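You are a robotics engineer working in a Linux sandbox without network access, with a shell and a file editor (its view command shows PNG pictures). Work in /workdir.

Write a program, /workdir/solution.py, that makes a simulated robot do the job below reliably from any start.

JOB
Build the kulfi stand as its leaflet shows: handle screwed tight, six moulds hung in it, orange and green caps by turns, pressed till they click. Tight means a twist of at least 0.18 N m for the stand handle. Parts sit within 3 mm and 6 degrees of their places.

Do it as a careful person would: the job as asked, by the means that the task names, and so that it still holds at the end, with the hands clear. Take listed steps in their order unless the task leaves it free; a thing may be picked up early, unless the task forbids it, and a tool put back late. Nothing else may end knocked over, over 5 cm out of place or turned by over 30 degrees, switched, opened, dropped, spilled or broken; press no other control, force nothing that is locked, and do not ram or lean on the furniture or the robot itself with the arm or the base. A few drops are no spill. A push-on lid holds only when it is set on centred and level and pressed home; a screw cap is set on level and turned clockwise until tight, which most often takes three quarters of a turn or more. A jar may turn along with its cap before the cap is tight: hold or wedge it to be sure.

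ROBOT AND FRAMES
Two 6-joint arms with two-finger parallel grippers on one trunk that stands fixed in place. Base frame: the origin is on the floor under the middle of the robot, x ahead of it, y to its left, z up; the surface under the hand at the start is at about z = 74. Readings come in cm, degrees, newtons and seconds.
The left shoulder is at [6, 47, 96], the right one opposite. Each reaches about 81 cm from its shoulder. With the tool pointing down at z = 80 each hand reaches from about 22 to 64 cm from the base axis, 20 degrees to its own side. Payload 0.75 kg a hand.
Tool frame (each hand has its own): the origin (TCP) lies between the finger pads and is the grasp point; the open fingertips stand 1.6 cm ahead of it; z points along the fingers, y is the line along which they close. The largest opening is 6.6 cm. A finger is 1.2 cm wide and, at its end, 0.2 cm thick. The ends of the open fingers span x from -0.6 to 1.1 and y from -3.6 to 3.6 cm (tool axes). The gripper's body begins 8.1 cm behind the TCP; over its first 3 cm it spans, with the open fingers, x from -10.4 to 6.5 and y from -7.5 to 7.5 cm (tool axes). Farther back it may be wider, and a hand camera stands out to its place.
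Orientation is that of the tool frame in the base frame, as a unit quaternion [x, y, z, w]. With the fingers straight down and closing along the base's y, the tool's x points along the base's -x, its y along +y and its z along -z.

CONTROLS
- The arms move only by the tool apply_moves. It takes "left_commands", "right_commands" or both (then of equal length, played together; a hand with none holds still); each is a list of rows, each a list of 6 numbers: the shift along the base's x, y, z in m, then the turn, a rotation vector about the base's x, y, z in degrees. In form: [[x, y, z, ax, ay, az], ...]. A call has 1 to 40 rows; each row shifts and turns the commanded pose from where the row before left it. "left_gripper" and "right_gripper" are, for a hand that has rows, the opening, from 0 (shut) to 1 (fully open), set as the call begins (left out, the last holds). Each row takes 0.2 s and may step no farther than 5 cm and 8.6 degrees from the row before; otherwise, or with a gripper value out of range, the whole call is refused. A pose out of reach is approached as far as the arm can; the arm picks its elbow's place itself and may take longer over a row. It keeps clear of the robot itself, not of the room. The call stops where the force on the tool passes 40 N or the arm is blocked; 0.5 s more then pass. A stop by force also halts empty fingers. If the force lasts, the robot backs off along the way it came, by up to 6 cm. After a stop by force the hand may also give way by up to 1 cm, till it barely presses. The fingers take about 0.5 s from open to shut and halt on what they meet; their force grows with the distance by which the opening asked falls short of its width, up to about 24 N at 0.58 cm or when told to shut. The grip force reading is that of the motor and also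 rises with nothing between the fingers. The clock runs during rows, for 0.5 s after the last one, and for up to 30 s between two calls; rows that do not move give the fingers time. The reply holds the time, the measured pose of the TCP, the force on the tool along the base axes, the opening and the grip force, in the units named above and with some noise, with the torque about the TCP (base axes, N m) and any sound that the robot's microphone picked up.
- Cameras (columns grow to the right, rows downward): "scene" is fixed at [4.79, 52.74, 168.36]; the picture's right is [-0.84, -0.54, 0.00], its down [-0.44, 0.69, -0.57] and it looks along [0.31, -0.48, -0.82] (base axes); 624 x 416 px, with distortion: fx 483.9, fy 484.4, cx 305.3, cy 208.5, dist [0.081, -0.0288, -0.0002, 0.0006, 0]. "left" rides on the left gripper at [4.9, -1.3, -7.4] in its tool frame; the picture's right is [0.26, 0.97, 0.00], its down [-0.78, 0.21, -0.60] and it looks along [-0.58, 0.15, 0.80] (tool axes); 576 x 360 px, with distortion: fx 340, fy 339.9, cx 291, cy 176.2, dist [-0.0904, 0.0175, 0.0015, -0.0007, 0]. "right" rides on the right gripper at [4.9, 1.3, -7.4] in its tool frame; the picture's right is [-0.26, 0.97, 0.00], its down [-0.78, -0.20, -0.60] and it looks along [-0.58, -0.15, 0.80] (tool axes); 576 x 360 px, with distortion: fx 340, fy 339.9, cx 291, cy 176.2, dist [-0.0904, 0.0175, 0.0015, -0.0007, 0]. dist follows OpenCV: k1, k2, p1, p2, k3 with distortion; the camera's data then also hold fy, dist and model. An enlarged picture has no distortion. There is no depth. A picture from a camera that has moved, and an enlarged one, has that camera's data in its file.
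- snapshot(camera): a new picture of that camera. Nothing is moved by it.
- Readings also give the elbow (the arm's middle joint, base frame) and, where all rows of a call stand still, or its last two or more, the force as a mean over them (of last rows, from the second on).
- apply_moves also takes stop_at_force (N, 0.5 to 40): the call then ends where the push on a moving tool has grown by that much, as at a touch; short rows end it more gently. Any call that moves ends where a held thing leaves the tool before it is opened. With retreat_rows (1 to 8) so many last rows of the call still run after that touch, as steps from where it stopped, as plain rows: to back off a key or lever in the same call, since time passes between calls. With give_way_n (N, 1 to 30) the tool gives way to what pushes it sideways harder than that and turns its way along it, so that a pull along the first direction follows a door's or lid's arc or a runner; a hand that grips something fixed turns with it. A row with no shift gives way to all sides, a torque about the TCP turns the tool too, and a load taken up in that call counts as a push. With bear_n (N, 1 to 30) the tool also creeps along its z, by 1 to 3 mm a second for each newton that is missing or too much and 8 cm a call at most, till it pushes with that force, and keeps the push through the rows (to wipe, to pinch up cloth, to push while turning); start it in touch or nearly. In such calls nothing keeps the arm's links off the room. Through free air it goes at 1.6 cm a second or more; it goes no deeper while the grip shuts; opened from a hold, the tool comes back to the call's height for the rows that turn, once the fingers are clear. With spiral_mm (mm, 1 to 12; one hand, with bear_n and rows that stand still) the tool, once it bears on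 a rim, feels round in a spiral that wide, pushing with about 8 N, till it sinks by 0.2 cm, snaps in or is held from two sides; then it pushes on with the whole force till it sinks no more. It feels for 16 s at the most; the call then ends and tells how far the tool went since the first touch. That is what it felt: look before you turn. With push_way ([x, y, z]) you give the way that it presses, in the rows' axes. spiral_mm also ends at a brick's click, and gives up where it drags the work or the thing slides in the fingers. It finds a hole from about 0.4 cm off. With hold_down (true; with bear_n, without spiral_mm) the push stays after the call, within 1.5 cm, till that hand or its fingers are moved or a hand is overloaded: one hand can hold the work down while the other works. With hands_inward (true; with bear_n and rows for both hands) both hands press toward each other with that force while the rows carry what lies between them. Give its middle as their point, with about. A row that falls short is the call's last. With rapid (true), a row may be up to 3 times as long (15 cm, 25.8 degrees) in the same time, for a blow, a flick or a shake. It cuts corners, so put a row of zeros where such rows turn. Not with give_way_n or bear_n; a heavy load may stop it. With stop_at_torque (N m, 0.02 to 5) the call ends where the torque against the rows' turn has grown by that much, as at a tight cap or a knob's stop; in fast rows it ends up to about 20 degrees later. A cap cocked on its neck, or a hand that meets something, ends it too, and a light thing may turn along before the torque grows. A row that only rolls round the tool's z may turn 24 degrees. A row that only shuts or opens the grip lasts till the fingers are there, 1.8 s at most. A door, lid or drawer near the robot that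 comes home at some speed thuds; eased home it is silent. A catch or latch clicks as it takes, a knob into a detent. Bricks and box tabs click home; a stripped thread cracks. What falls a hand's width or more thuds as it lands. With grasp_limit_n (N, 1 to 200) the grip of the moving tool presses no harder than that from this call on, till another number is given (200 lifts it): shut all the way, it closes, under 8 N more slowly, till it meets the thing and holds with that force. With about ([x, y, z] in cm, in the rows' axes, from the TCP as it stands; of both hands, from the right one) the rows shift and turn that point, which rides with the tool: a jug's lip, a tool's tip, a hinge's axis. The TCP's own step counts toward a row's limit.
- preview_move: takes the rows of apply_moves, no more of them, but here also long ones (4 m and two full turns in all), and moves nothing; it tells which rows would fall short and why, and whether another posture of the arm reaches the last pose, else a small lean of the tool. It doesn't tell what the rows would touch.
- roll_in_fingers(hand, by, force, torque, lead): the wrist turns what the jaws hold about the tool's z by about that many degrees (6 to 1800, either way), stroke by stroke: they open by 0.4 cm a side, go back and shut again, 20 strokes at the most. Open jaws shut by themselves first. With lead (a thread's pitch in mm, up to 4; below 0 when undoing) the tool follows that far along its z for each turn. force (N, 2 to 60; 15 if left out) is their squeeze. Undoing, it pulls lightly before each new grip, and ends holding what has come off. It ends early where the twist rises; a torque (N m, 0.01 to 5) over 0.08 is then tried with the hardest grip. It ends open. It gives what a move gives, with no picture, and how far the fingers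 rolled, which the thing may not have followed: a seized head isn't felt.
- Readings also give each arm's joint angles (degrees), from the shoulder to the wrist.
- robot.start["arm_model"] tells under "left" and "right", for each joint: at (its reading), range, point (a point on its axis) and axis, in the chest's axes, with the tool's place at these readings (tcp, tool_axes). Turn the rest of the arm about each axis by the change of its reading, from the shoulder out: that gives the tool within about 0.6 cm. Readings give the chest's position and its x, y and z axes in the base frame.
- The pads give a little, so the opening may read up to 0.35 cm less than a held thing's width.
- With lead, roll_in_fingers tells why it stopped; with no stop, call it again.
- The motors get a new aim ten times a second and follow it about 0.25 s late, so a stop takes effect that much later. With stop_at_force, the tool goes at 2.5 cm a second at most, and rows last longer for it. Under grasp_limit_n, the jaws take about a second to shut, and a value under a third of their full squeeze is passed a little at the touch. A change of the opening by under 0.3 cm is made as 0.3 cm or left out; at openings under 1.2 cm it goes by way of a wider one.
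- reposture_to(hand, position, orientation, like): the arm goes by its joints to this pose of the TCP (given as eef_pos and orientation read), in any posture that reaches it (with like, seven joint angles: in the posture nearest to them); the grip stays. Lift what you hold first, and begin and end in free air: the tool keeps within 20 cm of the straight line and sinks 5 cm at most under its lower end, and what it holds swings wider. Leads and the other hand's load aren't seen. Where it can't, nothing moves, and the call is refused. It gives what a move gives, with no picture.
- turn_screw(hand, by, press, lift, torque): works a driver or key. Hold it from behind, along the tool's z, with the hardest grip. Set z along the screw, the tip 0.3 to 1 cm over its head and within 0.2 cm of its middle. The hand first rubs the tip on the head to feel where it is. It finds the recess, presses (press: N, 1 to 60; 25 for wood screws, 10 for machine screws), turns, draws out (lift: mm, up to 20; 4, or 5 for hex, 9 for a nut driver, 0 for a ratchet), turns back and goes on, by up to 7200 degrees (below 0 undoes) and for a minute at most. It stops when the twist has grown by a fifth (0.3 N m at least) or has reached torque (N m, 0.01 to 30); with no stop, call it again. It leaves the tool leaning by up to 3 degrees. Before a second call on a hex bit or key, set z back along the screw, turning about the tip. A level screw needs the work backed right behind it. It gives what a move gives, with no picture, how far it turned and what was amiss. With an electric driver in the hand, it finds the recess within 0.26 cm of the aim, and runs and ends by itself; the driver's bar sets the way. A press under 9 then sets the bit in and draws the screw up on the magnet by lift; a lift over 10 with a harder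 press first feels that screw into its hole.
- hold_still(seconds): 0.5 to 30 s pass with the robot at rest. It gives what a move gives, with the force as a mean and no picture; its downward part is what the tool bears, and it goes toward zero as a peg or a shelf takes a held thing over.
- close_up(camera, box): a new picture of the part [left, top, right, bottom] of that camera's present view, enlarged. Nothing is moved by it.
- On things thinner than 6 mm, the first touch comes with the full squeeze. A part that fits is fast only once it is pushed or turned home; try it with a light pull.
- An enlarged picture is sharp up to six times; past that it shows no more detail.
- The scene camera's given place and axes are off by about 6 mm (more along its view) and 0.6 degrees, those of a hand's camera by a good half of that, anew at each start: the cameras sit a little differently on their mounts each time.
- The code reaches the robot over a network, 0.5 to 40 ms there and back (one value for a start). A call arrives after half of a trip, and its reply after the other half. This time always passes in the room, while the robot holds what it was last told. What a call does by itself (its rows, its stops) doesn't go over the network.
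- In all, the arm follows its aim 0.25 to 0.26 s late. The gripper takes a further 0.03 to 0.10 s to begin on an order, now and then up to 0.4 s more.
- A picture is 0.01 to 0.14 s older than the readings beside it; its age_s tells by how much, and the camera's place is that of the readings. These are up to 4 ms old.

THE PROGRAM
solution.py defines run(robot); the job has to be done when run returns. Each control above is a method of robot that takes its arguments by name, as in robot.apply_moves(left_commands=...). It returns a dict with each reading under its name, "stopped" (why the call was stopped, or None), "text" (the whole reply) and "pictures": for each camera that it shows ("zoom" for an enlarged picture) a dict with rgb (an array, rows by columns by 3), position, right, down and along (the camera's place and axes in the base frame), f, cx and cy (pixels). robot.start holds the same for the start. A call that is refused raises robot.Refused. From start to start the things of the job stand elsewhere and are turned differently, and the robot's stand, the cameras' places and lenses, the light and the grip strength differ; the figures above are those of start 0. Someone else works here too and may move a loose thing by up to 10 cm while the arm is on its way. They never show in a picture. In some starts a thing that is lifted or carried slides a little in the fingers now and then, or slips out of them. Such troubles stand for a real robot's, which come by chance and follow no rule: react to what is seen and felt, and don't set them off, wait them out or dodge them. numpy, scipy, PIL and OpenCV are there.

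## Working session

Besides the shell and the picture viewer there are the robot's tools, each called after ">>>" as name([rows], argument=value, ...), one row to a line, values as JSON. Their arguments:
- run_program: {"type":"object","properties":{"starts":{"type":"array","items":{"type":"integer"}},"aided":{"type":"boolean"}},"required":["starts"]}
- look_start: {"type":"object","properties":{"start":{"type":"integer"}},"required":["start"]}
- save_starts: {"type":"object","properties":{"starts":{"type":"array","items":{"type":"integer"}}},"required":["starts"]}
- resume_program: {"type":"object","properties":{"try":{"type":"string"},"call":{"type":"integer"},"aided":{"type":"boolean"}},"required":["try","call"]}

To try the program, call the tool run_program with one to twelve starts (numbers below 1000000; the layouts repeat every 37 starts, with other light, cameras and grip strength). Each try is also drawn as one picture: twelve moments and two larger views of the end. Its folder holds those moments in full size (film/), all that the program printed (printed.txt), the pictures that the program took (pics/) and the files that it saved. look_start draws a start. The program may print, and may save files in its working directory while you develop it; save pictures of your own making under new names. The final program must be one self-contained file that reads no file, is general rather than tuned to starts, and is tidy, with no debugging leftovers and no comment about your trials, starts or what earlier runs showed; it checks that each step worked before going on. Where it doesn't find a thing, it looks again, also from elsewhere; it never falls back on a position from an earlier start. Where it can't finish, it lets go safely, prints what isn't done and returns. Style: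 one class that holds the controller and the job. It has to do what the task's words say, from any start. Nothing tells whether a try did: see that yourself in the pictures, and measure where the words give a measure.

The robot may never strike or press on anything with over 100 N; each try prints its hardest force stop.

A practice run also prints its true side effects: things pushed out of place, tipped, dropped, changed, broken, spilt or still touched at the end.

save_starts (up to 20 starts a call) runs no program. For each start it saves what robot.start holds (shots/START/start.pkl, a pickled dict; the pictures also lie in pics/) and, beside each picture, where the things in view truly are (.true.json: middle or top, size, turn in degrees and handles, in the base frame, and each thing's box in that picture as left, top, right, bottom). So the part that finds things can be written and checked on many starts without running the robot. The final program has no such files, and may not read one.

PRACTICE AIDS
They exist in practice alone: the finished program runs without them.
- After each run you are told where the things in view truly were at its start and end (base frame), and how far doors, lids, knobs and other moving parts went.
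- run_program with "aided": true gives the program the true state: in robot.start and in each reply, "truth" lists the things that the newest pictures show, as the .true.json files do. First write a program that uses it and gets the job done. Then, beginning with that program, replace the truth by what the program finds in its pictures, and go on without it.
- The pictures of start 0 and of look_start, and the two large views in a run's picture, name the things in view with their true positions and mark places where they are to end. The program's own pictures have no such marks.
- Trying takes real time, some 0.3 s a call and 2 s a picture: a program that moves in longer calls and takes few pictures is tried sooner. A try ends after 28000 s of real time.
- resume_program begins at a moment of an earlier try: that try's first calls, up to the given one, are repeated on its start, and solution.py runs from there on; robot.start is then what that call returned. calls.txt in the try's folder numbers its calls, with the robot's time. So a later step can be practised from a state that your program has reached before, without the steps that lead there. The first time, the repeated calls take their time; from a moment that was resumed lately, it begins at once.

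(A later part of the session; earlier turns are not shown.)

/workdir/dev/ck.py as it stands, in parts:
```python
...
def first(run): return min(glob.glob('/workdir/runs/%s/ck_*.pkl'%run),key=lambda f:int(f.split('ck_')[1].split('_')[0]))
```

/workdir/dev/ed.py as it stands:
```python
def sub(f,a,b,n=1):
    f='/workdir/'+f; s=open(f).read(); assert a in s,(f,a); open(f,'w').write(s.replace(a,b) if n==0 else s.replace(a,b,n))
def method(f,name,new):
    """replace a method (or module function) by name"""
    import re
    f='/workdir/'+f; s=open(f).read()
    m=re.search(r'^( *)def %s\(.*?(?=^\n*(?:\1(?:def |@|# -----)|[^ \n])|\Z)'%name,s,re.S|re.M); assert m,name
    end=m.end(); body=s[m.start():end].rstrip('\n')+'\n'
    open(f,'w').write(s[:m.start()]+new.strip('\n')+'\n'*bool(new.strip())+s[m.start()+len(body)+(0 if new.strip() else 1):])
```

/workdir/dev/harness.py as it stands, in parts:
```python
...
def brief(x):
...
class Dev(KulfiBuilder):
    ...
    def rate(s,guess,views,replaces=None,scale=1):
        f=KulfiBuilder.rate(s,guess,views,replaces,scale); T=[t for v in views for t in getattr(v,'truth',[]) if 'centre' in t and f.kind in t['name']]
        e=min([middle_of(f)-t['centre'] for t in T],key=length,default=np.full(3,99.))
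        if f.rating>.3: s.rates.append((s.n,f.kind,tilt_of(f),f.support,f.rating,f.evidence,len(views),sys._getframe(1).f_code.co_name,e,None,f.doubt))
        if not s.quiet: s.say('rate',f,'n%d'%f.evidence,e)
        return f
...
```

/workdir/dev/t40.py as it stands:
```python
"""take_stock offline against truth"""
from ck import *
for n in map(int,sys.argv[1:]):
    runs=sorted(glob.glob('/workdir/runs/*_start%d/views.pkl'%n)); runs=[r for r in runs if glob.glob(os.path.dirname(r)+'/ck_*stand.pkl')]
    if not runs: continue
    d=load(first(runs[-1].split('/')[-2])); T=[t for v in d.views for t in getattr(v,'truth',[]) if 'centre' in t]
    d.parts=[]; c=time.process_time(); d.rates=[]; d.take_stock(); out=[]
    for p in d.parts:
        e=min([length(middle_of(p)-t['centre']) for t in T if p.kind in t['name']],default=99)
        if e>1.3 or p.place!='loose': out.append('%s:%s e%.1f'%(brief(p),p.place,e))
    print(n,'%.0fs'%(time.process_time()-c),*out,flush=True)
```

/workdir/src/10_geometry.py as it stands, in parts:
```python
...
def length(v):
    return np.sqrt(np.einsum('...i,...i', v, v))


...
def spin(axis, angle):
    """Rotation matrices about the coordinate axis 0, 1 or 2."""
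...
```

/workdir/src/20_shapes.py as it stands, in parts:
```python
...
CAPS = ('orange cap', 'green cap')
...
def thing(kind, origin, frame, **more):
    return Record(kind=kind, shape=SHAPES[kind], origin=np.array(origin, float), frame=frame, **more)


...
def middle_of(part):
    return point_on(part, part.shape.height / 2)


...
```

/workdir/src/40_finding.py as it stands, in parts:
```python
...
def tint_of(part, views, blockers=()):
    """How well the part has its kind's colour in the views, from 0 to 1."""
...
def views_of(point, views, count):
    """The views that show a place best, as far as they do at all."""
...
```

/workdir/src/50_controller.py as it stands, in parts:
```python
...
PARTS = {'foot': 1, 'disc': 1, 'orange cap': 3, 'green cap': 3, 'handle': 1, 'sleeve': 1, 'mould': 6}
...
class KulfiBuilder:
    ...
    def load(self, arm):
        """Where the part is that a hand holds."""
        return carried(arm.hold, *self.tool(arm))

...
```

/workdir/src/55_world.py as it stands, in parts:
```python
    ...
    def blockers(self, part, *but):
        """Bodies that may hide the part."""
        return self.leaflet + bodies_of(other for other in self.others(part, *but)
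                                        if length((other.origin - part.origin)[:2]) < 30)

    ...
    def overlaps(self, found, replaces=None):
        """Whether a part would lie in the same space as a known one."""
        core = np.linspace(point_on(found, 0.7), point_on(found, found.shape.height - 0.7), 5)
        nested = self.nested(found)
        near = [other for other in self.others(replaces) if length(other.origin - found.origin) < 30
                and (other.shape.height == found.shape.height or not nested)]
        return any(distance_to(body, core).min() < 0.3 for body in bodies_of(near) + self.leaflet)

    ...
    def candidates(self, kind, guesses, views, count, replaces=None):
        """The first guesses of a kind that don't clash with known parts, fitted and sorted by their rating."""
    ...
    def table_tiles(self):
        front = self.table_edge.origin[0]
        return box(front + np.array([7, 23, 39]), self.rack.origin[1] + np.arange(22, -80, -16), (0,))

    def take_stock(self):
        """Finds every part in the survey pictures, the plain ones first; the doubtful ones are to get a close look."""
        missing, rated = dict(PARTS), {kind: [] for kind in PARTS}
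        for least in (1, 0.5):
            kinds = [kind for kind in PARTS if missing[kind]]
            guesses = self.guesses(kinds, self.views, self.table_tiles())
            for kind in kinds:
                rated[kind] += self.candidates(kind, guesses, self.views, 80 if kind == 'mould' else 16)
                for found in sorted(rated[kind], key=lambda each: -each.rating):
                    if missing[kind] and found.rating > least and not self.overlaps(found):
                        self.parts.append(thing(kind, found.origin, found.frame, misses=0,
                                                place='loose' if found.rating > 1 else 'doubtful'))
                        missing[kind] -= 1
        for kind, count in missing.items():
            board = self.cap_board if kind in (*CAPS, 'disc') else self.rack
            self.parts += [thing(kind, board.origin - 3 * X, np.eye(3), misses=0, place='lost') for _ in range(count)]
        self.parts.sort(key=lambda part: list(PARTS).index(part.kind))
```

```bash
cd /workdir && cat src/50_controller.py; cat dev/build.py dev/full.py dev/ck.py a q s
```

```text
# ---------------------------------------------------------------- controller and job

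SURVEY = (    # point looked at (x, y to the arm's own side), distance, azimuth to the middle, lean, roll
    ((58, 36), 44, 15, 40, 20), ((56, 4), 42, 45, 42, 0), ((54, 34), 48, -5, 30, -40), ((45, 30), 41, 55, 15, 30),
    ((50, 22), 45, 25, 30, -70), ((50, 12), 48, 55, 30, -40), ((38, 44), 46, 35, 10, -60), ((30, 40), 48, 45, 15, -40),
    ((54, 16), 40, 72, 45, 0), ((44, 8), 46, 40, 20, 25), ((34, 4), 46, 60, 15, 50), ((54, 22), 40, -22, 45, 0),
    ((52, 22), 45, 25, 30, 70), ((44, 38), 46, 35, 15, 80), ((52, 44), 48, -40, 0, 70))
PARTS = {'foot': 1, 'disc': 1, 'orange cap': 3, 'green cap': 3, 'handle': 1, 'sleeve': 1, 'mould': 6}
SURE = {'foot': 0.62, 'disc': 0.42, 'handle': 0.45, 'sleeve': 0.55, 'mould': 0.44, **dict.fromkeys(CAPS, 0.55)}
FALLS = ((fallen_poses, 0), (rest_poses, 1.6), (rest_poses, 6), (rest_poses, 7.2))    # also on a cap, the rack, the disc
LEAST_ROOM = {False: 0.12, True: -0.05}    # for the hand at a grasp, usually and in an awkward corner
WEIGHTS = {'foot': 3.0, 'disc': 3.0, 'mould': 1.0}    # newtons that the hand bears; the foot is only slid
LYING_TILTS = {'sleeve': 90, 'handle': 86.5, 'mould': 79, **dict.fromkeys(CAPS, 90)}
HANG = 5.6    # how far a mould's tip hangs below the top of its hole
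DETOUR_COST, MOST_COST = 3.0, {False: 20.0, True: 28.0}
PECKS = np.r_[np.zeros((3, 3)), 0.15 * heading(np.array([0.0, 120, 240, 60, 180, 300]))]
ENTRY = ((1.1, 0.68), (1.5, 0.85))    # depths to which a part is lowered over a tip, and how far it may stay above
TIGHT, STROKE = 0.18, 145
ROD_SEATS = {'sleeve': 1.2, 'disc': 7.0, 'handle': 9.0}
THREAD = 0.5
CAP_DEPTH, HARDEST_PRESS = 1.2, 33
LIFTS = {'mould': 7.5, 'sleeve': 11, 'disc': 5.5}    # what takes a part out of its hole or off the rod


class KulfiBuilder:
    """Drives both arms, keeps a model of what is on the table, and does the job."""

    def __init__(self, robot):
        self.robot = robot
        self.arms = [Record(name=name, side=side, errors=np.zeros(15), held=None, hold=None, trim=np.zeros((2, 6)))
                     for name, side in (('left', -1), ('right', 1))]
        self.left, self.right = self.arms
        self.note(robot.start)
        for arm in self.arms:
            arm.aim, arm.grip, arm.astray = arm.q.copy(), arm.gap, True
        self.parts, self.views, self.lenses = [], [], {}
        self.rack = self.cap_board = self.table_edge = None
        self.scenery, self.leaflet = np.zeros((0, 3)), []
        self.chance = np.random.default_rng(0)
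        self.said, self.heard, self.tight, self.failures = '', '', False, 0

    # ------------------------------------------------------------ readings and calibrated poses

    def note(self, reply):
        self.reply = reply
        for arm in self.arms:
            frame = Rotation.from_quat(reply[arm.name + '_orientation']).as_matrix()
            arm.q = inverse(arm.side, np.array(reply[arm.name + '_eef_pos'], float), frame)
            joints = np.delete(reply[arm.name + '_joint angles'], 2)
            if abs(arm.q - joints).max() > 3:
                arm.q = joints
            arm.gap = reply[arm.name + '_finger_gap']
            arm.force, arm.torque = (np.array(reply[arm.name + name]) for name in ('_contact_force', '_ft_torque'))

    def call(self, control, **arguments):
        reply = getattr(self.robot, control)(**arguments)
        if 'left_eef_pos' in reply:
            self.note(reply)
        self.said = reply['text']
        self.heard += str(reply.get('heard', ''))
        for arm in self.arms if reply['stopped'] else ():    # a stop resets the commands of both arms
            arm.aim, arm.astray = arm.q.copy(), True
        return reply

    def other(self, arm):
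        return self.right if arm is self.left else self.left

    def links(self, arm, q=None):
        """True TCP, tool frame, elbow and wrist at the present or given readings."""
        tcp, frame, elbow, wrist = forward(arm.side, (arm.q if q is None else q) + arm.errors[:6])
        return tcp + arm.errors[6:9], frame, elbow + arm.errors[6:9], wrist + arm.errors[6:9]

    def tool(self, arm, q=None):
        return self.links(arm, q)[:2]

    def load(self, arm):
        """Where the part is that a hand holds."""
        return carried(arm.hold, *self.tool(arm))

    def joints_for(self, arm, tcp, frame):
        return inverse(arm.side, tcp - arm.errors[6:9], frame) - arm.errors[:6]

    def arm_bodies(self, arm):
        """Gripper and forearm as convex bodies where they are now."""
        tcp, frame, elbow, wrist = self.links(arm)
        return ([placed(body, tcp, frame) for body in gripper(arm.side, round(arm.gap * 10))]
                + [placed(FOREARM_BODY, elbow, frame_along(unit(wrist - elbow)))])

    # ------------------------------------------------------------ moving

    def follow(self, arm, path, speed=1.0, grip=None, touching=False, settle=0, push=0.0, **options):
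        """Runs through joint waypoints, leading each joint by its play. False if the robot stopped early."""
        weight = (WEIGHTS.get(arm.held.kind, 0) if arm.held else 0) - push
        edges = joint_play(arm.q, weight) + arm.trim
        slack = (arm.q - arm.aim - edges[0]) / (edges[1] - edges[0])
        if touching or abs(path[-1] - arm.q).max() > 8:
            slack = np.clip(slack, 0, 1)
        aims, last, run = [arm.aim], arm.q, np.zeros(6)
        for q in path:
            step = q - last
            run = np.where(step * run >= 0, run + step, step)
            slack = np.clip(slack - step / 0.25, np.minimum(slack, 0), np.maximum(slack, 1))
            edges = joint_play(q, weight) + arm.trim
            aims.append(q - edges[0] - slack * (edges[1] - edges[0]))
            last = q
        if not self.command(arm, aims, speed, grip, settle, **options):
            return False
        if not touching and weight < 2 and not arm.astray:
            miss = np.clip(arm.trim + arm.q - last, -0.5, 0.5) - arm.trim
            arm.trim += 0.5 * miss * [(run > 0.4) & (slack <= 0), (run < -0.4) & (slack >= 1)]
            arm.trim[1] = np.maximum(arm.trim[1], arm.trim[0] - 0.8 * np.ptp(joint_play(last), axis=0))
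        return True

    def command(self, arm, aims, speed=1.0, grip=None, settle=0, **options):
        """Sends joint commands as rows of tool steps. False if the robot stopped early or can't follow them."""
        tcps, frames = forward(arm.side, np.array(aims))[:2]
        angles = np.maximum(length(turns_between(frames)), abs(np.diff(aims, axis=0))[:, 5])
        counts = np.maximum(length(np.diff(tcps, axis=0)) / 4.3, angles / 8.0) / speed
        aims = np.concatenate([aims[:1], *(np.linspace(a, b, int(count) + 2)[1:]
                                           for a, b, count in zip(aims, aims[1:], counts)), *[aims[-1:]] * settle])
        tcps, frames = forward(arm.side, aims)[:2]
        rows = np.c_[np.diff(tcps, axis=0) / 100, turns_between(frames)]
        if grip is not None:
            arm.grip = grip
            options[arm.name + '_gripper'] = float(np.clip(grip / FULL_GAP, 0, 1))
        for first in range(0, len(rows), 40):
            batch = {arm.name + '_commands': rows[first:first + 40].tolist()}
            if rows.any() and 'fall short' in self.call('preview_move', **batch)['text']:
                return False
            reply = self.call('apply_moves', **batch, **options)
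            if reply['stopped']:
                return False
            arm.aim = aims[min(first + 40, len(rows))]
            if 'out of reach' in reply['text'] or abs(arm.q - arm.aim).max() > 15:
                arm.aim, arm.astray = arm.q - joint_play(arm.q).mean(0), True
                self.reposture(arm, arm.aim)
                return False
        return True

    def sweep(self, arm, start, end, speed=1.0):
        """Waypoints of an even joint move that starts and ends gently."""
        tcps, frames = self.tool(arm, np.linspace(start, end, 9))
        rows = max(length(np.diff(tcps, axis=0)).sum() / 4.0, length(turns_between(frames)).sum() / 7.5) / speed
        count = int(rows) + 2
        pace = np.minimum(np.minimum(np.arange(count), np.arange(count)[::-1]) + 0.5, 1)
        return start + (np.cumsum(pace) / pace.sum())[:, None] * (end - start)

    def reposture(self, arm, q):
        """Goes to joint angles by the robot's own planner, after which the commanded pose is known exactly."""
        tcp, frame = forward(arm.side, q)[:2]
        try:
            reply = self.call('reposture_to', hand=arm.name, position=list(tcp), like=list(np.insert(q, 2, 0)),
                              orientation=list(Rotation.from_matrix(frame).as_quat()))
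        except self.robot.Refused:
            return False
        if not reply['stopped']:
            arm.aim, arm.astray = q, False
        return not reply['stopped']

    # ------------------------------------------------------------ pictures and calibration

    def picture(self, arm, zoom=None):
        """A picture of a hand's camera, or of a box in it, with the camera's calibrated pose."""
        if zoom is None:
            shot = self.call('snapshot', camera=arm.name)['pictures'][arm.name]
        else:
            shot = self.call('close_up', camera=arm.name, box=[int(side) for side in zoom])['pictures']['zoom']
        frame = Rotation.from_matrix(np.c_[shot['right'], shot['down'], shot['along']]).as_matrix()
        view = Record(rgb=shot['rgb'], side=arm.side, q=arm.q, read_pose=(np.array(shot['position'], float), frame),
                      focal=np.array([shot['f'], shot.get('fy', shot['f'])]), centre=np.array([shot['cx'], shot['cy']]),
                      distortion=np.array(shot.get('dist', np.zeros(5)), float),
                      postures=[(each.q, each.gap) for each in self.arms])
        return self.register(view)

    def register(self, view):
        """Sets a view's camera pose, and the robot's bodies in it, by the present calibration."""
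        view.eye, view.frame = camera_pose(view.side, self.arms[view.side > 0].errors, view.q, *view.read_pose)
        view.robot = [PLATFORM]
        for arm, (q, gap) in zip(self.arms, view.postures):
            bodies = self.arm_bodies(Record(side=arm.side, errors=arm.errors, q=q, gap=gap))
            view.robot += bodies[:2] if arm.side == view.side else bodies
        if view.distortion.any():
            tcp, frame = self.tool(self.arms[view.side > 0], view.q)
            self.lenses[view.side] = Record(**{**vars(view), 'eye': (view.eye - tcp) @ frame, 'frame': frame.T @ view.frame})
        return view

    def survey(self):
        """Pictures of the table from many wrist postures; both arms end at home."""
        for arm in sorted(self.arms, key=lambda each: abs(self.tool(each)[0][1])):
            if not self.reposture(arm, HOME):
                self.follow(arm, self.sweep(arm, arm.q, HOME))
            self.command(arm, [arm.aim] * 2, grip=FULL_GAP)
        for arm in self.arms:
            for (x, y), distance, azimuth, lean, roll in SURVEY:
                pose = aimed_camera(arm.side, np.array([x, -arm.side * y, 76]), distance, arm.side * azimuth, lean,
                                    -arm.side * roll)
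                if self.follow(arm, self.sweep(arm, arm.q, self.joints_for(arm, *pose)), settle=2):
                    view = self.picture(arm)
                    view.features = keypoints(view)
                    self.views.append(view)
            self.follow(arm, self.sweep(arm, arm.q, HOME))

    def calibrate(self):
        """Finds the arms' errors and the fixed things, and sets the height so that the boards lie where they do."""
        errors, _, points = bundle_adjust(self.views, np.array([arm.errors for arm in self.arms]))
        self.set_errors(errors)
        self.rack = self.find_fixture('rack', (52, 27), 20)
        self.cap_board = self.find_fixture('cap board', (50, -27), 20)
        rise = BOARD_TOP - (self.rack.origin[2] + self.cap_board.origin[2]) / 2
        errors[:, 8] += rise
        self.set_errors(errors)
        self.rack.origin[2] = self.cap_board.origin[2] = BOARD_TOP
        between = (self.rack.origin + self.cap_board.origin) / 2
        self.table_edge = self.find_fixture('table edge', between - (BOARD[0] + 8) * X, 5)
        self.table_edge.origin[2] = TABLE
        self.find_scenery(points + rise * UP)

    def set_errors(self, errors):
        for arm, found in zip(self.arms, errors):
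            arm.errors = found.copy()
        for view in self.views:
            self.register(view)

    def find_fixture(self, kind, centre, radius):
        views = views_of(np.array([*centre[:2], TABLE]), self.views, 12)
        guesses = search([kind], centre, radius, views[:8], 0.8)[:4]
        return max((fit(guess, views, loose_spread(guess, 0.5)) for guess in guesses), key=lambda part: part.support)

    def find_scenery(self, points):
        """Notes the board's pegs, the things beside it and the leaflet, from the triangulated features."""
        points = points[((points > [15, -200, TABLE + 1.2]) & (points < [110, 200, 112])).all(1)]
        points = points[(length(points[:, None] - points) < 4).sum(1) >= 4]
        beside = points[((points - self.rack.origin) @ self.rack.frame[:, 1] > BOARD[1] + 3) & (points[:, 2] < 82)]
        self.scenery = np.r_[beside, PEGS.reshape(-1, 3) @ self.rack.frame.T + self.rack.origin]
        behind = points[points[:, 0] > min(self.rack.origin[0], self.cap_board.origin[0]) + BOARD[0]]
        if len(behind) < 20:
            return
        corners = behind[np.random.default_rng(0).integers(len(behind), size=(3, 400))]
        normals = unit(np.cross(corners[1] - corners[0], corners[2] - corners[0]))
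        on = (abs(behind @ normals.T - (corners[0] * normals).sum(1)) < 0.5) & (abs(normals[:, 0]) > 0.5)
        sheet = behind[on[:, on.sum(0).argmax()]]
        patch = connected_components(abs(sheet[:, 1:2] - sheet[:, 1]) < 5)[1]
        sheet = sheet[patch == np.bincount(patch).argmax()]
        centre = sheet.mean(0)
        normal = np.linalg.svd(sheet - centre, full_matrices=False)[2][2]
        frame = resting_frame(normal * np.sign(normal[0]))
        low, high = ((sheet - centre) @ frame).min(0), ((sheet - centre) @ frame).max(0)
        high[0] = (TABLE - centre[2]) / frame[2, 0]
        grid = box(np.arange(high[0], low[0] - 4, -1.2), np.arange(low[1] - 3, high[1] + 4, 1.2), (0,))
        self.scenery = np.r_[self.scenery, grid @ frame.T + centre]
        self.leaflet = [placed(hull(box((low[0], high[0]), (low[1], high[1]), (0, 8))), centre, frame)]

import sys,glob
src=''.join(open(f).read() for f in sorted(glob.glob('/workdir/src/[0-8]*.py')))
if len(sys.argv)>1: src+='\n\n'+open('/workdir/dev/harness.py').read()+''.join(open(f).read() for f in sys.argv[1:])
else: src+=open('/workdir/src/90_run.py').read()
compile(src,'solution.py','exec'); open('/workdir/solution.py','w').write(src)
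def short(t): return '%s %s tilt%s z%s'%(t.get('name'),t['centre'],t['tilt'],t.get('foot_top_z'))
def verdict(d):
    T={}
    for v in d.shots[-4:]:
        for t in v.truth:
            if 'centre' in t: T[t['name'],tuple(np.round(np.array(t['centre'])/1.0)) if 'cap' in t['name'] or 'mould' in t['name'] else 0]=t
    if not T: return 'unaided'
    T=list(T.values()); get=lambda k:[t for t in T if k in t['name']]
    if not get('foot'): return 'no foot'
    c=np.array(get('foot')[0]['centre']); z=get('foot')[0]['foot_top_z'][0]; out=[]
    for k,h,r in (('sleeve',1.2,0),('disc',7,0),('handle',9,0),('mould',1.8,6.2),(' cap',9.2,6.2)):
        ok=[t for t in get(k) if abs(length((t['centre']-c)[:2])-r)<.3 and abs(t['foot_top_z'][0]-z-h)<.15 and t['tilt']<4]
        out.append('%s%d'%(k.strip()[0],len(ok)))
    return ' '.join(out)+' '+''.join(t['name'][0] for t in sorted(ok,key=lambda t:bearing(t['centre']-c)))
class Full(Dev):
    def locate(s,p):
        ok=super().locate(p); s.lost=getattr(s,'lost',0)+(not ok)
        if s.lost>1: raise RuntimeError('lost for good: '+p.kind)
        return ok
    def steps_left(s):
        steps=super().steps_left()
        if s.n>s.last_ck+3 and not any(a.held for a in s.arms): s.last_ck=s.n; s.checkpoint(steps[0].words.split()[0 if 'rod' not in steps[0].words else 2] if steps else 'end'); s.save()
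        return steps
    def lower(s,arm,*a,**kw):
        r=KulfiBuilder.lower(s,arm,*a,**kw); s.say('lower',a[0],kw.get('push',''),'=',r,'F',arm.force); return r
    def take_stock(s):
        super().take_stock(); s.say('stock',' '.join('%s:%s'%(p.kind,p.place) for p in s.parts if p.place!='loose'))
def experiment(d):
    d.__class__=Full; d.last_ck=0
    if d.restore():
        d.say('assemble =',d.assemble()); [d.travel(a,HOME) for a in d.arms]
    else: d.build()
    d.say('VERDICT',verdict(d))
import sys,glob,pickle,time,os; sys.path.insert(0,'/workdir')
import solution as S; from solution import *
def load(f,views=True):
    d=Dev.__new__(Dev); vars(d).update(Unpacker(open(f,'rb')).load()); d.quiet=1; d.calls=[]; d.shots=[]
    if views: d.views=[fat(v) for v in pickle.load(open(os.path.dirname(f)+'/views.pkl','rb'))]
    return d
def first(run): return min(glob.glob('/workdir/runs/%s/ck_*.pkl'%run),key=lambda f:int(f.split('ck_')[1].split('_')[0]))
#!/bin/bash
# a RUN START...: anomalies
r=$1; shift
for s in "$@"; do echo "== $s"; grep -v '^$' /workdir/runs/${r}_start$s/printed.txt | grep 'STOPPED\|PREVIEW\|SHORT\|TEXT\|= False\|plan_move = None\|bring = None\|plan_slide = None\|VERDICT\|Error\|Not done\|stock [a-z]\|real \|make_room\|put_aside\|search_stand\|thud\|crack\|tighten' | grep -v 'take = False\|search_for = False\|force on the tool changed' | sed 's/  */ /g; s/\[ /[/g; s/ \]/]/g' | cut -c1-${W:-110} | awk '{k=$0; sub(/^\[[0-9]+ [0-9]+s\]/,"",k); if(c[k]++<2) print}' | head -${N:-14}; done
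#!/bin/bash
# q RUN START a b [grep -v pattern]: printed lines between two calls
grep -v '^$' /workdir/runs/$1_start$2/printed.txt | awk -F'[][ ]' -v a=$3 -v b=$4 '{if($1=="")n=$2} (n>=a && n<=b)' | grep -v "${5:-look_at\|CHECKP\| confirm\| sight\|lift = True\|take = True\| fetch = [lr]\|release\|search_for}" | sed 's/  */ /g; s/\[ /[/g; s/ \]/]/g' | cut -c1-${W:-150}
#!/bin/bash
# s SEED START...: offline dry runs, two at a time
cd /workdir/dev; export OMP_NUM_THREADS=1 OPENBLAS_NUM_THREADS=1; seed=$1; shift
printf '%s\n' "$@" | xargs -P2 -I{} sh -c "python3 sim.py $seed {} 2>&1 | tail -${N:-3}"
```

```bash
cd /workdir && cat src/60_planning.py; python3 - <<'E'
import json,glob,numpy as np
f=glob.glob('shots/19/**/*scene*.true.json',recursive=True); print(f); d=json.load(open(f[0])); print(str(d)[:600])
E
```

```text
    # ------------------------------------------------------------ planning

    def surroundings(self, arm, *but):
        """Points that the arm has to keep clear of."""
        other = self.other(arm)
        load = [skin_of(self.load(other))] if other.held else []
        return np.concatenate([self.obstacles(*but), skin_of_bodies(self.arm_bodies(other)), *load])

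    def room(self, bodies, origin, frame, points, raised=0.0):
        """How far bodies, given in a frame, stay from the points and the ground.

        Beside the mould board, where other things lie, the ground counts as raised. Elsewhere it may come closer.
        """
        extent = np.concatenate([body.corners for body in bodies])
        corners = extent @ frame.T + origin
        local = (points[points[:, 2] > corners[:, 2].min() - 3] - origin) @ frame
        for axis, (low, high) in enumerate(zip(extent.min(0) - 3, extent.max(0) + 3)):
            local = local[(local[:, axis] > low) & (local[:, axis] < high)]
        beside = (corners - self.rack.origin) @ self.rack.frame[:, 1] > BOARD[1] + 4
        above = (corners[:, 2] - self.ground(corners) - raised * beside).min()
        return min(above + np.clip(1.5 * above, 0, 0.35), *(distance_to(body, local).min(initial=3) for body in bodies))

    def hand_room(self, arm, q, gap, points):
        """The least room that fingers, gripper and forearm have in a posture."""
        tcp, frame, elbow, wrist = self.links(arm, q)
        bodies = gripper(arm.side, round(gap * 10))
        forearm = frame_along(unit(wrist - elbow))
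        return min(self.room(bodies[:2], tcp, frame, points), self.room(bodies[2:], tcp, frame, points, 4.5) - 0.3,
                   self.room([FOREARM_BODY], elbow, forearm, points[points[:, 2] > wrist[2] - 8]) - 0.5,
                   base_room(arm.side, q))

    def travel_room(self, arm, q, points):
        """The least room of the hand and what it holds; a load away from the table counts as having none."""
        room = self.hand_room(arm, q, arm.gap, points)
        if arm.held is None:
            return room
        load = carried(arm.hold, *self.tool(arm, q))
        inside = min((middle_of(load) - self.table_edge.origin) @ self.table_edge.frame[:, 0],
                     (middle_of(load) - self.cap_board.origin) @ self.cap_board.frame[:, 1] + BOARD[1] + 3)
        return min(room, inside, self.room(load.shape.bodies, load.origin, load.frame, points, 4.5))

    def route(self, arm, goal, margin):
        """The shortest chain of joint postures to the goal that keeps a margin, or None."""
        points = self.surroundings(arm)
        ends = np.array([arm.q, goal])
        tcps, frames = self.tool(arm, ends)
        inward = unit((shoulder(arm.side) - tcps) * [1, 1, 0])
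        vias = [self.joints_for(arm, tcps + up * UP + back * inward, frames) for up in (3, 7, 12, 19) for back in (0, 7)]
        vias += [self.joints_for(arm, tcps - back * frames[:, :, 2], frames) for back in (5, 12)]
        chance = np.random.default_rng(0)
        between = ends[0] + chance.random((40, 1)) * (ends[1] - ends[0])
        vias += [between + chance.normal([0, -15, -5, 0, 0, 0], [12, 12, 18, 20, 20, 20], (40, 6)), [HOME]]
        nodes = np.array([*ends] + [q for q in np.concatenate(vias)
                                    if joint_room(q) > 0 and self.travel_room(arm, q, points) > margin])
        places = self.tool(arm, nodes)[0]
        cost = (length(places[:, None] - places) + 0.15 * length(nodes[:, None] - nodes) + 3
                + 0.4 * np.maximum(places[:, 2], places[:, None, 2]) - 0.4 * TABLE)
        end_rooms = np.array([self.travel_room(arm, q, points) for q in ends])

        @lru_cache(None)
        def is_free(i, j):
            for q in self.sweep(arm, nodes[i], nodes[j], 0.4):
                needed = min(margin, (end_rooms - 0.25 + 0.15 * length(self.tool(arm, q)[0] - tcps)).min())
                if self.travel_room(arm, q, points) < needed:
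                    return False
            return True

        while True:
            before = dijkstra(cost, indices=1, return_predecessors=True)[1]
            if before[0] < 0:
                return None
            chain = [0]
            while chain[-1] != 1 and is_free(chain[-1], before[chain[-1]]):
                chain.append(before[chain[-1]])
            if chain[-1] == 1:
                return nodes[chain]
            cost[chain[-1], before[chain[-1]]] = cost[before[chain[-1]], chain[-1]] = 0

    def way_out(self, part):
        """Shifts that take a part from where it lies up into free air, first sideways if it lies under something."""
        if self.nested(part):
            return np.outer(np.linspace(1, LIFTS.get(part.kind, 4), 4), UP)
        points = self.obstacles(part)
        start = min(0.3, self.room(part.shape.bodies, part.origin + 0.5 * UP, part.frame, points))
        best, best_room = None, -np.inf
        for distance, azimuth in [(0, 0), *product((1.5, 3, 5, 7), range(0, 360, 30))]:
            aside = [0.5 * UP + share * distance * heading(azimuth) for share in (0.33, 0.67, 1)]
            way = np.array(aside[:3 if distance else 0] + [aside[-1] + up * UP for up in (0.7, 2, 4)])
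            room = min(self.room(part.shape.bodies, part.origin + shift, part.frame, points)
                       for shift in [*way, way[-1] + 2 * UP])
            if room > start - 0.15:
                return way
            if room > best_room:
                best, best_room = way, room
        return best

    def spots_of(self, part):
        """Where a part is, as spots to take it from; either end of a lying sleeve may be its top."""
        way = self.way_out(part)
        poses = [(part.origin, part.frame if part.kind == 'disc' else resting_frame(part.frame[:, 2]))]
        if part.kind == 'sleeve':
            poses.append((top_of(part), resting_frame(-part.frame[:, 2])))
        return [thing(part.kind, *pose, way=way, misses=part.misses) for pose in poses]

    def visits(self, arm, hold, spots):
        """The ways to have a held thing at one of the spots that the joints allow, cheapest first.

        Each has the postures on the way in with open fingers, and those on the way out with the thing.
        """
        found = []
        for spot in spots:
            tcps, tools = tool_for(hold, spot.origin, spot.frame @ spin(2, np.arange(0, 360, 15.0)))
            places = np.concatenate([tcps[:, None] - BACK[:, None] * tools[:, None, :, 2], tcps[:, None] + spot.way], 1)
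            qs = self.joints_for(arm, places, tools[:, None])
            spare = joint_room(qs).min(1)
            cost = (0.008 * angle_between(tools[:, :, 2], -UP) + 4 * tools[:, 2, 1] ** 2 + np.maximum(2 - spare / 7, 0) ** 2
                    + 0.001 * length(qs[:, 0] - HOME) + getattr(spot, 'cost', 0)
                    + getattr(spot, 'misses', 0) * self.chance.exponential(1.5, len(qs)))
            found += [Record(arm=arm, hold=hold, spot=spot, cost=cost[k], tcp=tcps[k], frame=tools[k],
                             empty=qs[k, :len(BACK)], laden=qs[k, len(BACK):])
                      for k in np.flatnonzero((spare > 1) & (np.ptp(qs, axis=1).max(1) < 90))]
        return sorted(found, key=lambda visit: visit.cost)

    def is_stuck(self):
        """Whether it is time for tight and unusual grasps."""
        return self.failures > 1

    def best_visit(self, visits, points, limit=np.inf):
        """The visit that is cheapest once its tightness is counted, with the opening that suits it; or None."""
        best, least = None, LEAST_ROOM[self.is_stuck()]
        for visit in visits:
            if visit.cost >= limit:
                break
            arm, width = visit.arm, width_of(visit.hold)
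            if base_room(arm.side, visit.empty[0] - joint_play(visit.empty[0], -getattr(visit.spot, 'push', 0))[0]) < 0:
                continue
            near = points[length(points - visit.tcp) < 45]
            for spare in (1.6, 1.1, 0.7):
                room = self.hand_room(arm, visit.empty[0], width + spare, near)
                for q in visit.empty[1:] if room > least else ():
                    room = min(room, self.hand_room(arm, q, width + spare, near))
                for q in visit.laden if room > least else ():
                    room = min(room, self.hand_room(arm, q, width, near))
                cost = visit.cost + max(2.4 - 4 * room, 0) ** 2 + 0.3 * (1.6 - spare)
                if room > least and cost < limit:
                    best, limit = Record(**{**vars(visit), 'cost': cost, 'opening': width + spare}), cost
                if room > spare / 2 - 0.35 or room < -0.85:
                    break
        return best

    def plan_placing(self, arm, goals):
        """The best way to put the held part at one of the goals, or a little above it if the fingers need that."""
        for rise in (0, 0.3, 0.6):
            spots = [Record(**{**vars(goal), 'origin': goal.origin + rise * UP}) for goal in goals]
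            visit = self.best_visit(self.visits(arm, arm.hold, spots), self.obstacles())
            if visit:
                return visit
        return None

    def plan_transfer(self, part, goals, limit, stops=()):
        """The first transfer in the cheapest chain that takes a part to a goal, by way of stops if need be; or None.

        The cost of a visit is worked out only when the chain that looks best so far has that visit in it.
        """
        grasps = [(arm, hold, cost / 2) for arm in self.arms for hold, cost in holds_for(part.kind, self.is_stuck())]
        places, points, known = [self.spots_of(part), goals, *([stop] for stop in stops)], self.obstacles(part), {}
        fixed = np.add.outer([0, 0] + [DETOUR_COST / 2] * len(stops), [cost for _, _, cost in grasps])
        costs = fixed + np.c_[[0.2, 0.2] + [0.8] * len(stops)]
        while True:
            cost, chain = cheapest_chain(costs)
            if cost >= limit:
                return None
            link = next((link for link in [chain[0], *chain[::-1]] if link not in known), None)
            if link is None:
                return Record(part=part, take=known[chain[0]], put=known[chain[1]], cost=cost, direct=len(chain) == 2)
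            known[link] = self.best_visit(self.visits(*grasps[link[1]][:2], places[link[0]]), points)
            costs[link] = fixed[link] + known[link].cost if known[link] else np.inf

    def free_sites(self, radius, points):
        """Level places on the table that are clear of the points within a radius, and how much more room each has."""
        edge = self.table_edge
        sites = box(np.arange(radius + 0.7, 42, 1.0), np.arange(-45, 46, 1.0), (0,)) @ edge.frame.T + edge.origin
        rims = self.ground(sites[:, None] + (radius + 0.2) * heading(np.arange(0, 360, 15.0)))
        sites[:, 2] = rims[:, 0]
        sites = sites[(np.ptp(rims, axis=1) == 0) & ((sites - self.rack.origin) @ self.rack.frame[:, 1] < BOARD[1])
                      & ((sites - self.cap_board.origin) @ self.cap_board.frame[:, 1] > -BOARD[1])]
        spare = KDTree(points[:, :2]).query(sites[:, :2])[0] - radius
        return sites[spare > 0.4], spare[spare > 0.4]

    def parking_spots(self, part, area=()):
        """Spots away from an area where a part may be put down, to be taken anew with another grasp or hand.

        A cap is stood on its rim only to turn it over.
        """
        lying = part.kind in LYING_TILTS and (part.kind not in CAPS or tilt_of(part) > 100)
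        radius = max(part.shape.height / 2 + 1 if lying else 0, part.shape.profile[:, 0].max() + 0.3)
        frames = [] if part.kind == 'mould' else [np.eye(3)]
        frames += list(spin(2, np.arange(0, 360, 45.0)) @ spin(1, LYING_TILTS[part.kind])) if lying else []
        sites, spare = self.free_sites(radius, np.array([*self.obstacles(part), *area]))
        left, right = (length((sites - shoulder(arm.side))[:, :2]) for arm in self.arms)
        cost = 0.1 * np.maximum(3 - spare, 0) ** 2 + 0.2 * np.maximum(self.table_edge.origin[0] + 10 - sites[:, 0], 0)
        spots = self.hole_spots(hole for hole in self.free_holes(part)
                                if part.kind == 'mould' and all(length((hole - point)[:2]) > 2.5 for point in area))
        for reach in [np.maximum(left, right), left, right][:len(sites)] * (2 if lying else 5):
            best = (cost + 0.1 * np.maximum(reach - 45, 0)).argmin()
            for frame in frames:
                offset = part.shape.height / 2 * frame[:, 2] * [1, 1, 0] + (part.shape.skin @ frame[2]).min() * UP
                spots.append(thing(part.kind, sites[best] - offset, frame, way=np.outer([1, 4], UP)))
            cost = cost + 5 * (length(sites - sites[best]) < (8 if lying else 4))
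        return spots

    def plan_move(self, parts, goals):
        """The cheapest transfer of one of the parts to a goal, or else to a spot from which it gets there; or None."""
        best, limit = None, MOST_COST[self.is_stuck()]
        for detours, part in product((False, True), parts):
            if detours and (limit < DETOUR_COST + 2 or (best and not best.direct)):
                break
            best = self.plan_transfer(part, goals, limit, self.parking_spots(part) if detours else ()) or best
            limit = best.cost if best else limit
        return best

    def plan_clearing(self, parts, goals):
        """The move of a loose neighbour that is in the way of taking one of the parts, or None."""
        everything, square = self.parts, box(range(-9, 10, 3), range(-9, 10, 3), (0,))
        for part in parts:
            skin = KDTree(skin_of(part))
            near = sorted((other for other in self.others(part)[1:] if other.place != 'fitted' and other.kind != 'foot'
                           and length(middle_of(other) - middle_of(part)) < 22),
                          key=lambda other: skin.query(skin_of(other))[0].min())[:4]
            for count, other in enumerate(near, 1):
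                self.parts = [each for each in everything if not any(each is gone for gone in near[:count])]
                helps = self.plan_move([part], goals)
                self.parts = everything
                if helps:
                    area = np.r_[middle_of(part) + square, middle_of(other) + square / 3]
                    return self.plan_transfer(other, self.parking_spots(other, area), MOST_COST[True])
        return None

    def plan_nudge(self, part):
        """The best stroke of the fingertips that draws a lying part to where it has more room or is nearer, or None."""
        skin, points, rolls = skin_of(part), self.obstacles(part), 45 < tilt_of(part) < 135
        if middle_of(part)[2] > BOARD_TOP + 2.6 or not (rolls or part.kind in CAPS):
            return None
        around = KDTree(points[:, :2])

        def drawback(shift):
            moved = skin + shift
            reach = min(length((middle_of(part) + shift - shoulder(arm.side))[:2]) for arm in self.arms)
            blocked = (((self.ground(moved) > moved[:, 2] + 0.5) & (self.ground(moved) > self.ground(skin))).sum() > 3
                       or moved[:, 0].min() < min(self.table_edge.origin[0] + 4, skin[:, 0].min()))
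            return max(reach - 56, 0) - min(around.query(moved[:, :2])[0].min(), 7) + 9 * blocked

        spots = []
        for (height, _, _), azimuth in product(GRIPS[part.kind] + LAST_GRIPS[part.kind][1:3] * int(rolls),
                                               range(0, 360, 90 if rolls else 30)):
            way, touch = heading(azimuth + bearing(part.frame[:, 2])), point_on(part, height)
            touch[2] = skin[length((skin - touch)[:, :2]) < (0.9 if rolls else 2), 2].max()
            gain = drawback(0 * way) - drawback(2 * way)
            if gain > 0.3:
                spots.append(thing('fingertip', touch + (-0.7 if rolls else 1.3) * way, np.eye(3), cost=8 - 3 * gain,
                                   way=np.outer([1.5, 3], way), misses=part.misses))
        visits = [visit for arm in self.arms for hold in fingertip_holds() for visit in self.visits(arm, hold, spots)]
        return self.best_visit(sorted(visits, key=lambda visit: visit.cost), np.r_[points, skin - 0.8 * UP])

    def viewpoints(self, arm, point, distances, leans, seen):
        """Free postures from which the arm's camera sees a point: near the present one, unlike the views seen."""
        grid = np.array(list(product(distances, range(0, 360, 15), leans, range(0, 360, 20))), float).T
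        tcps, frames = aimed_camera(arm.side, point, *grid)
        qs, eyes = self.joints_for(arm, tcps, frames), tcps + frames @ lens_place(arm.side)
        cost = (0.004 * length(qs - arm.q) + 0.02 * grid[0] + np.maximum(1 - joint_room(qs) / 12, 0)
                + 0.15 * self.chance.random(len(qs)))
        for view in seen:
            cost += 4 * np.maximum(1 - angle_between(eyes - point, view.eye - point) / 70, 0)
        other = self.other(arm)
        bodies = bodies_of(part for part in self.others() if length(skin_of(part) - point).min() > 2.3)
        bodies += [PLATFORM, *self.leaflet, *(self.arm_bodies(other)[2:] if other.held else [])]
        points = self.surroundings(arm) if other.held else self.obstacles()
        probes = point + 1.2 * np.r_[np.zeros((1, 3)), heading(90.0 * np.arange(4)), [UP]]
        given = []
        for covered, k in product((1, 4, 6), [k for k in np.argsort(cost) if joint_room(qs[k]) > 3][:400]):
            if (all(length(qs[k] - q) > 30 for q in given) and hidden(probes, eyes[k], bodies).sum() <= covered
                    and self.hand_room(arm, qs[k], FULL_GAP, points) > 2.3):
                given.append(qs[k])
                yield qs[k]
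['shots/19/pics/000_scene.true.json']
{'time_s': 0.0, 'things': [{'name': 'kulfi stand foot', 'centre': [60.9, -10.5, 79.1], 'size': [15.2, 15.2, 10.2], 'yaw': -3.0, 'tilt': 0, 'foot_top_z': [74.0, 84.2], 'box': [286, 201, 346, 254]}, {'name': 'black sleeve', 'centre': [41.8, 6.7, 75.0], 'size': [2.0, 2.0, 5.8], 'yaw': 115.0, 'tilt': 90, 'foot_top_z': [73.6, 76.4], 'box': [215, 203, 237, 218]}, {'name': 'holed disc', 'centre': [68.0, -35.0, 75.8], 'size': [17.6, 17.6, 2.0], 'yaw': -90.0, 'tilt': 0, 'foot_top_z': [74.8, 76.8], 'box': [347, 261, 427, 318]}, {'name': 'kulfi mould', 'centre': [58.0, 24.4, 79.5], 'size': [4.2, 4.2, 8.6
```

```bash
cd /workdir && python3 - <<'E'
import json,glob,numpy as np,collections
R=collections.defaultdict(list)
for n in range(37):
    T=json.load(open(f'shots/{n}/pics/000_scene.true.json'))['things']
    if n==19: print([ (t['name'],t.get('centre')) for t in T if not any(k in t['name'] for k in('kulfi mould',' cap','sleeve','handle','disc','foot'))])
    B={t['name']:t.get('centre') or t.get('top') for t in T}
    for t in T:
        if 'centre' in t: R[t['name']].append(t['centre'][:2])
for k,v in R.items():
    v=np.array(v); print(k,len(v),v.min(0),v.max(0))
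E
```

```text
[]
kulfi stand foot 37 [ 34.2 -14.1] [63.8  9.8]
black sleeve 36 [27.4  6.7] [68.9 49.8]
holed disc 37 [ 47.7 -43.7] [ 68.  -16.7]
kulfi mould 222 [28.3  1.1] [76.7 54.2]
stand handle 37 [24.   4.9] [48.6 33. ]
orange cap 111 [ 23.7 -42. ] [54.5 -6.8]
green cap 111 [ 24.7 -51.9] [54.8 -6.7]
cap board 1 [ 40.5 -30. ] [ 40.5 -30. ]
```

```bash
cd /workdir && cat > tmp/e.py <<'E'
import sys; sys.path.insert(0,'dev')
from ed import *
method('src/55_world.py','take_stock','''    def take_stock(self):
        """Finds every part in the survey pictures, the plain ones first; the doubtful ones are to get a close look.

        A find counts for less the farther it lies from the board on which its kind is laid out.
        """
        missing, rated = dict(PARTS), {kind: [] for kind in PARTS}
        boards = {kind: self.cap_board if kind in (*CAPS, 'disc') else self.rack for kind in PARTS}
        for least in (1, 0.5):
            kinds = [kind for kind in PARTS if missing[kind]]
            guesses = self.guesses(kinds, self.views, self.table_tiles())
            for kind in kinds:
                rated[kind] += self.candidates(kind, guesses, self.views, 80 if kind == 'mould' else 16)
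                rated[kind].sort(key=lambda each: max(length(each.origin - boards[kind].origin), 35) / 80 - each.rating)
                for found in rated[kind]:
                    if missing[kind] and found.rating > least and not self.overlaps(found):
                        self.parts.append(thing(kind, found.origin, found.frame, misses=0,
                                                place='loose' if found.rating > 1 else 'doubtful'))
                        missing[kind] -= 1
        self.parts += [thing(kind, boards[kind].origin - 3 * X, np.eye(3), misses=0, place='lost')
                       for kind, count in missing.items() for _ in range(count)]
        self.parts.sort(key=lambda part: list(PARTS).index(part.kind))
''')
E
python3 tmp/e.py && python3 dev/build.py dev/full.py && cd dev && export OMP_NUM_THREADS=1 OPENBLAS_NUM_THREADS=1 && (python3 t40.py 19 1 3 4 6 7 9 & python3 t40.py 14 10 11 12 13 15 17; wait)
```

```text
19 73s mould[75.14 15.78 79.75] t1.3:loose e1.3 mould[68.36 41.64 77.81] t0.6:doubtful e7.9
14 77s mould[39.25 62.82 78.64] t0.6:doubtful e27.9
10 50s
1 62s
11 49s orange cap[ 30.63 -11.64  75.46] t13.4:doubtful e0.7
3 81s orange cap[ 37.11 -11.93  75.37] t9.5:doubtful e0.4
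12 49s
13 46s
4 71s
15 71s
6 59s
7 65s mould[25.47 44.   76.43] t89.7:doubtful e11.8
17 67s
9 61s
```

```bash
cd /workdir/dev && cat > t41.py <<'E'
"""why a mould isn't found"""
from ck import *
for n in map(int,sys.argv[1:]):
    runs=sorted(glob.glob('/workdir/runs/*_start%d/views.pkl'%n)); runs=[r for r in runs if glob.glob(os.path.dirname(r)+'/ck_*stand.pkl')]
    d=load(first(runs[-1].split('/')[-2])); T={tuple(t['centre']):t for v in d.views for t in getattr(v,'truth',[]) if 'centre' in t and 'mould' in t['name']}
    d.parts=[]; d.rates=[]
    log=[]; og=Dev.guesses; oc=Dev.candidates
    def g(s,*a,**k): r=og(s,*a,**k); log.append(('g',[x for x in r if x.kind=='mould'])); return r
    def c(s,kind,*a,**k):
        r=oc(s,kind,*a,**k)
        if kind=='mould': log.append(('c',r))
        return r
    Dev.guesses=g; Dev.candidates=c
    d.take_stock(); Dev.guesses=og; Dev.candidates=oc
    for t in T.values():
        if min(length(middle_of(p)-t['centre']) for p in d.parts if p.kind=='mould')>2:
            print(n,'missing',t['centre'],t['tilt'])
            for k,r in log:
                print(' ',k,len(r),[(i,brief(x),round(float(getattr(x,'score',getattr(x,'rating',0))),2)) for i,x in enumerate(r) if length(middle_of(x)-t['centre'])<2][:4])
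            views=views_of(np.array(t['centre']),d.views,8); rs=[]
            for b in range(0,360,15):
                f=spin(2,b)@spin(1,t['tilt']); x=d.rate(thing('mould',t['centre']-4.3*f[:,2],f),views); rs.append((round(x.rating,2),round(x.support,2),round(tint_of(x,views,d.blockers(x)),2),x.evidence,b,brief(x),x))
            rs.sort(key=lambda r:-r[1]); print('  best',[r[:6] for r in rs[:3]])
            pickle.dump((runs[-1],rs[0][-1].origin,rs[0][-1].frame),open('/workdir/tmp/miss%d.pkl'%n,'wb'))
E
export OMP_NUM_THREADS=1 OPENBLAS_NUM_THREADS=1 && (python3 t41.py 19 7 & python3 t41.py 14; wait)
```

```text
14 missing [40.9, 35.1, 76.5] 77
  g 4605 [(821, 'mould[40.96 35.55 76.6 ] t78.0', 0.11), (831, 'mould[40.96 34.55 78.3 ] t0.0', 0.05), (920, 'mould[39.96 34.05 75.9 ] t80.0', 0.17), (1085, 'mould[39.96 33.55 76.6 ] t78.0', 0.1)]
  c 80 []
  g 2260 [(217, 'mould[40.96 35.55 76.6 ] t78.0', 0.12), (360, 'mould[41.46 36.05 75.9 ] t80.0', 0.18), (468, 'mould[40.96 36.55 75.9 ] t80.0', 0.18), (493, 'mould[40.46 34.55 76.6 ] t78.0', 0.1)]
  c 80 []
  best [(np.float64(1.23), np.float64(0.55), 0.82, 592, 165, 'mould[41.21 35.41 76.62] t77.3 s0.55 r1.23 d0.04'), (np.float64(1.22), np.float64(0.55), 0.81, 596, 180, 'mould[41.21 35.41 76.61] t77.3 s0.55 r1.22 d0.04'), (np.float64(1.23), np.float64(0.55), 0.81, 596, 195, 'mould[41.21 35.41 76.62] t77.3 s0.55 r1.23 d0.04')]
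19 missing [64.7, 34.8, 76.1] 90
  g 4580 [(428, 'mould[65.64 34.36 75.9 ] t80.0', 0.19), (489, 'mould[64.64 34.36 76.6 ] t78.0', 0.11), (1152, 'mould[65.64 33.86 75.9 ] t80.0', 0.17), (1608, 'mould[65.64 34.36 75.9 ] t80.0', 0.17)]
  c 80 []
  g 1680 [(161, 'mould[64.64 34.36 76.6 ] t78.0', 0.12), (489, 'mould[64.64 33.86 76.6 ] t78.0', 0.1), (536, 'mould[65.64 34.36 75.9 ] t80.0', 0.18), (828, 'mould[66.14 34.36 75.9 ] t80.0', 0.17)]
  c 80 []
  best [(0.0, np.float64(0.3), 0.98, 410, 60, 'mould[65.1  34.26 75.98] t99.1 s0.30 r0.00 d0.10'), (np.float64(0.67), np.float64(0.3), 0.91, 461, 90, 'mould[64.91 34.27 76.06] t94.7 s0.30 r0.67 d0.09'), (np.float64(0.66), np.float64(0.3), 0.87, 453, 105, 'mould[64.82 34.26 76.12] t94.0 s0.30 r0.66 d0.09')]
7 missing [38.8, 19.3, 75.7] 77
  g 4590 [(2, 'mould[38.6 18.3 75.9] t80.0', 0.23), (273, 'mould[38.1 18.8 76.6] t78.0', 0.13), (613, 'mould[38.1 18.8 76.6] t78.0', 0.11), (924, 'mould[39.1 18.8 75.9] t80.0', 0.17)]
  c 80 [(9, 'mould[37.96 18.77 76.44] t72.2 s0.28 r0.62 d0.07', 0.62)]
  g 1680 [(0, 'mould[38.6 18.3 75.9] t80.0', 0.23), (149, 'mould[38.6 18.8 76.6] t78.0', 0.12), (689, 'mould[38.1 18.8 76.6] t78.0', 0.09), (816, 'mould[39.1 18.8 75.9] t80.0', 0.16)]
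  c 80 [(0, 'mould[37.96 18.77 76.44] t72.2 s0.28 r0.62 d0.07', 0.62)]
  best [(np.float64(1.02), np.float64(0.46), 1.0, 519, 285, 'mould[39.14 18.58 75.85] t77.0 s0.46 r1.02 d0.05'), (np.float64(1.01), np.float64(0.45), 1.0, 518, 270, 'mould[39.14 18.58 75.85] t76.9 s0.45 r1.01 d0.05'), (np.float64(0.68), np.float64(0.3), 0.98, 533, 300, 'mould[39.85 18.73 76.42] t73.7 s0.30 r0.68 d0.07')]
```

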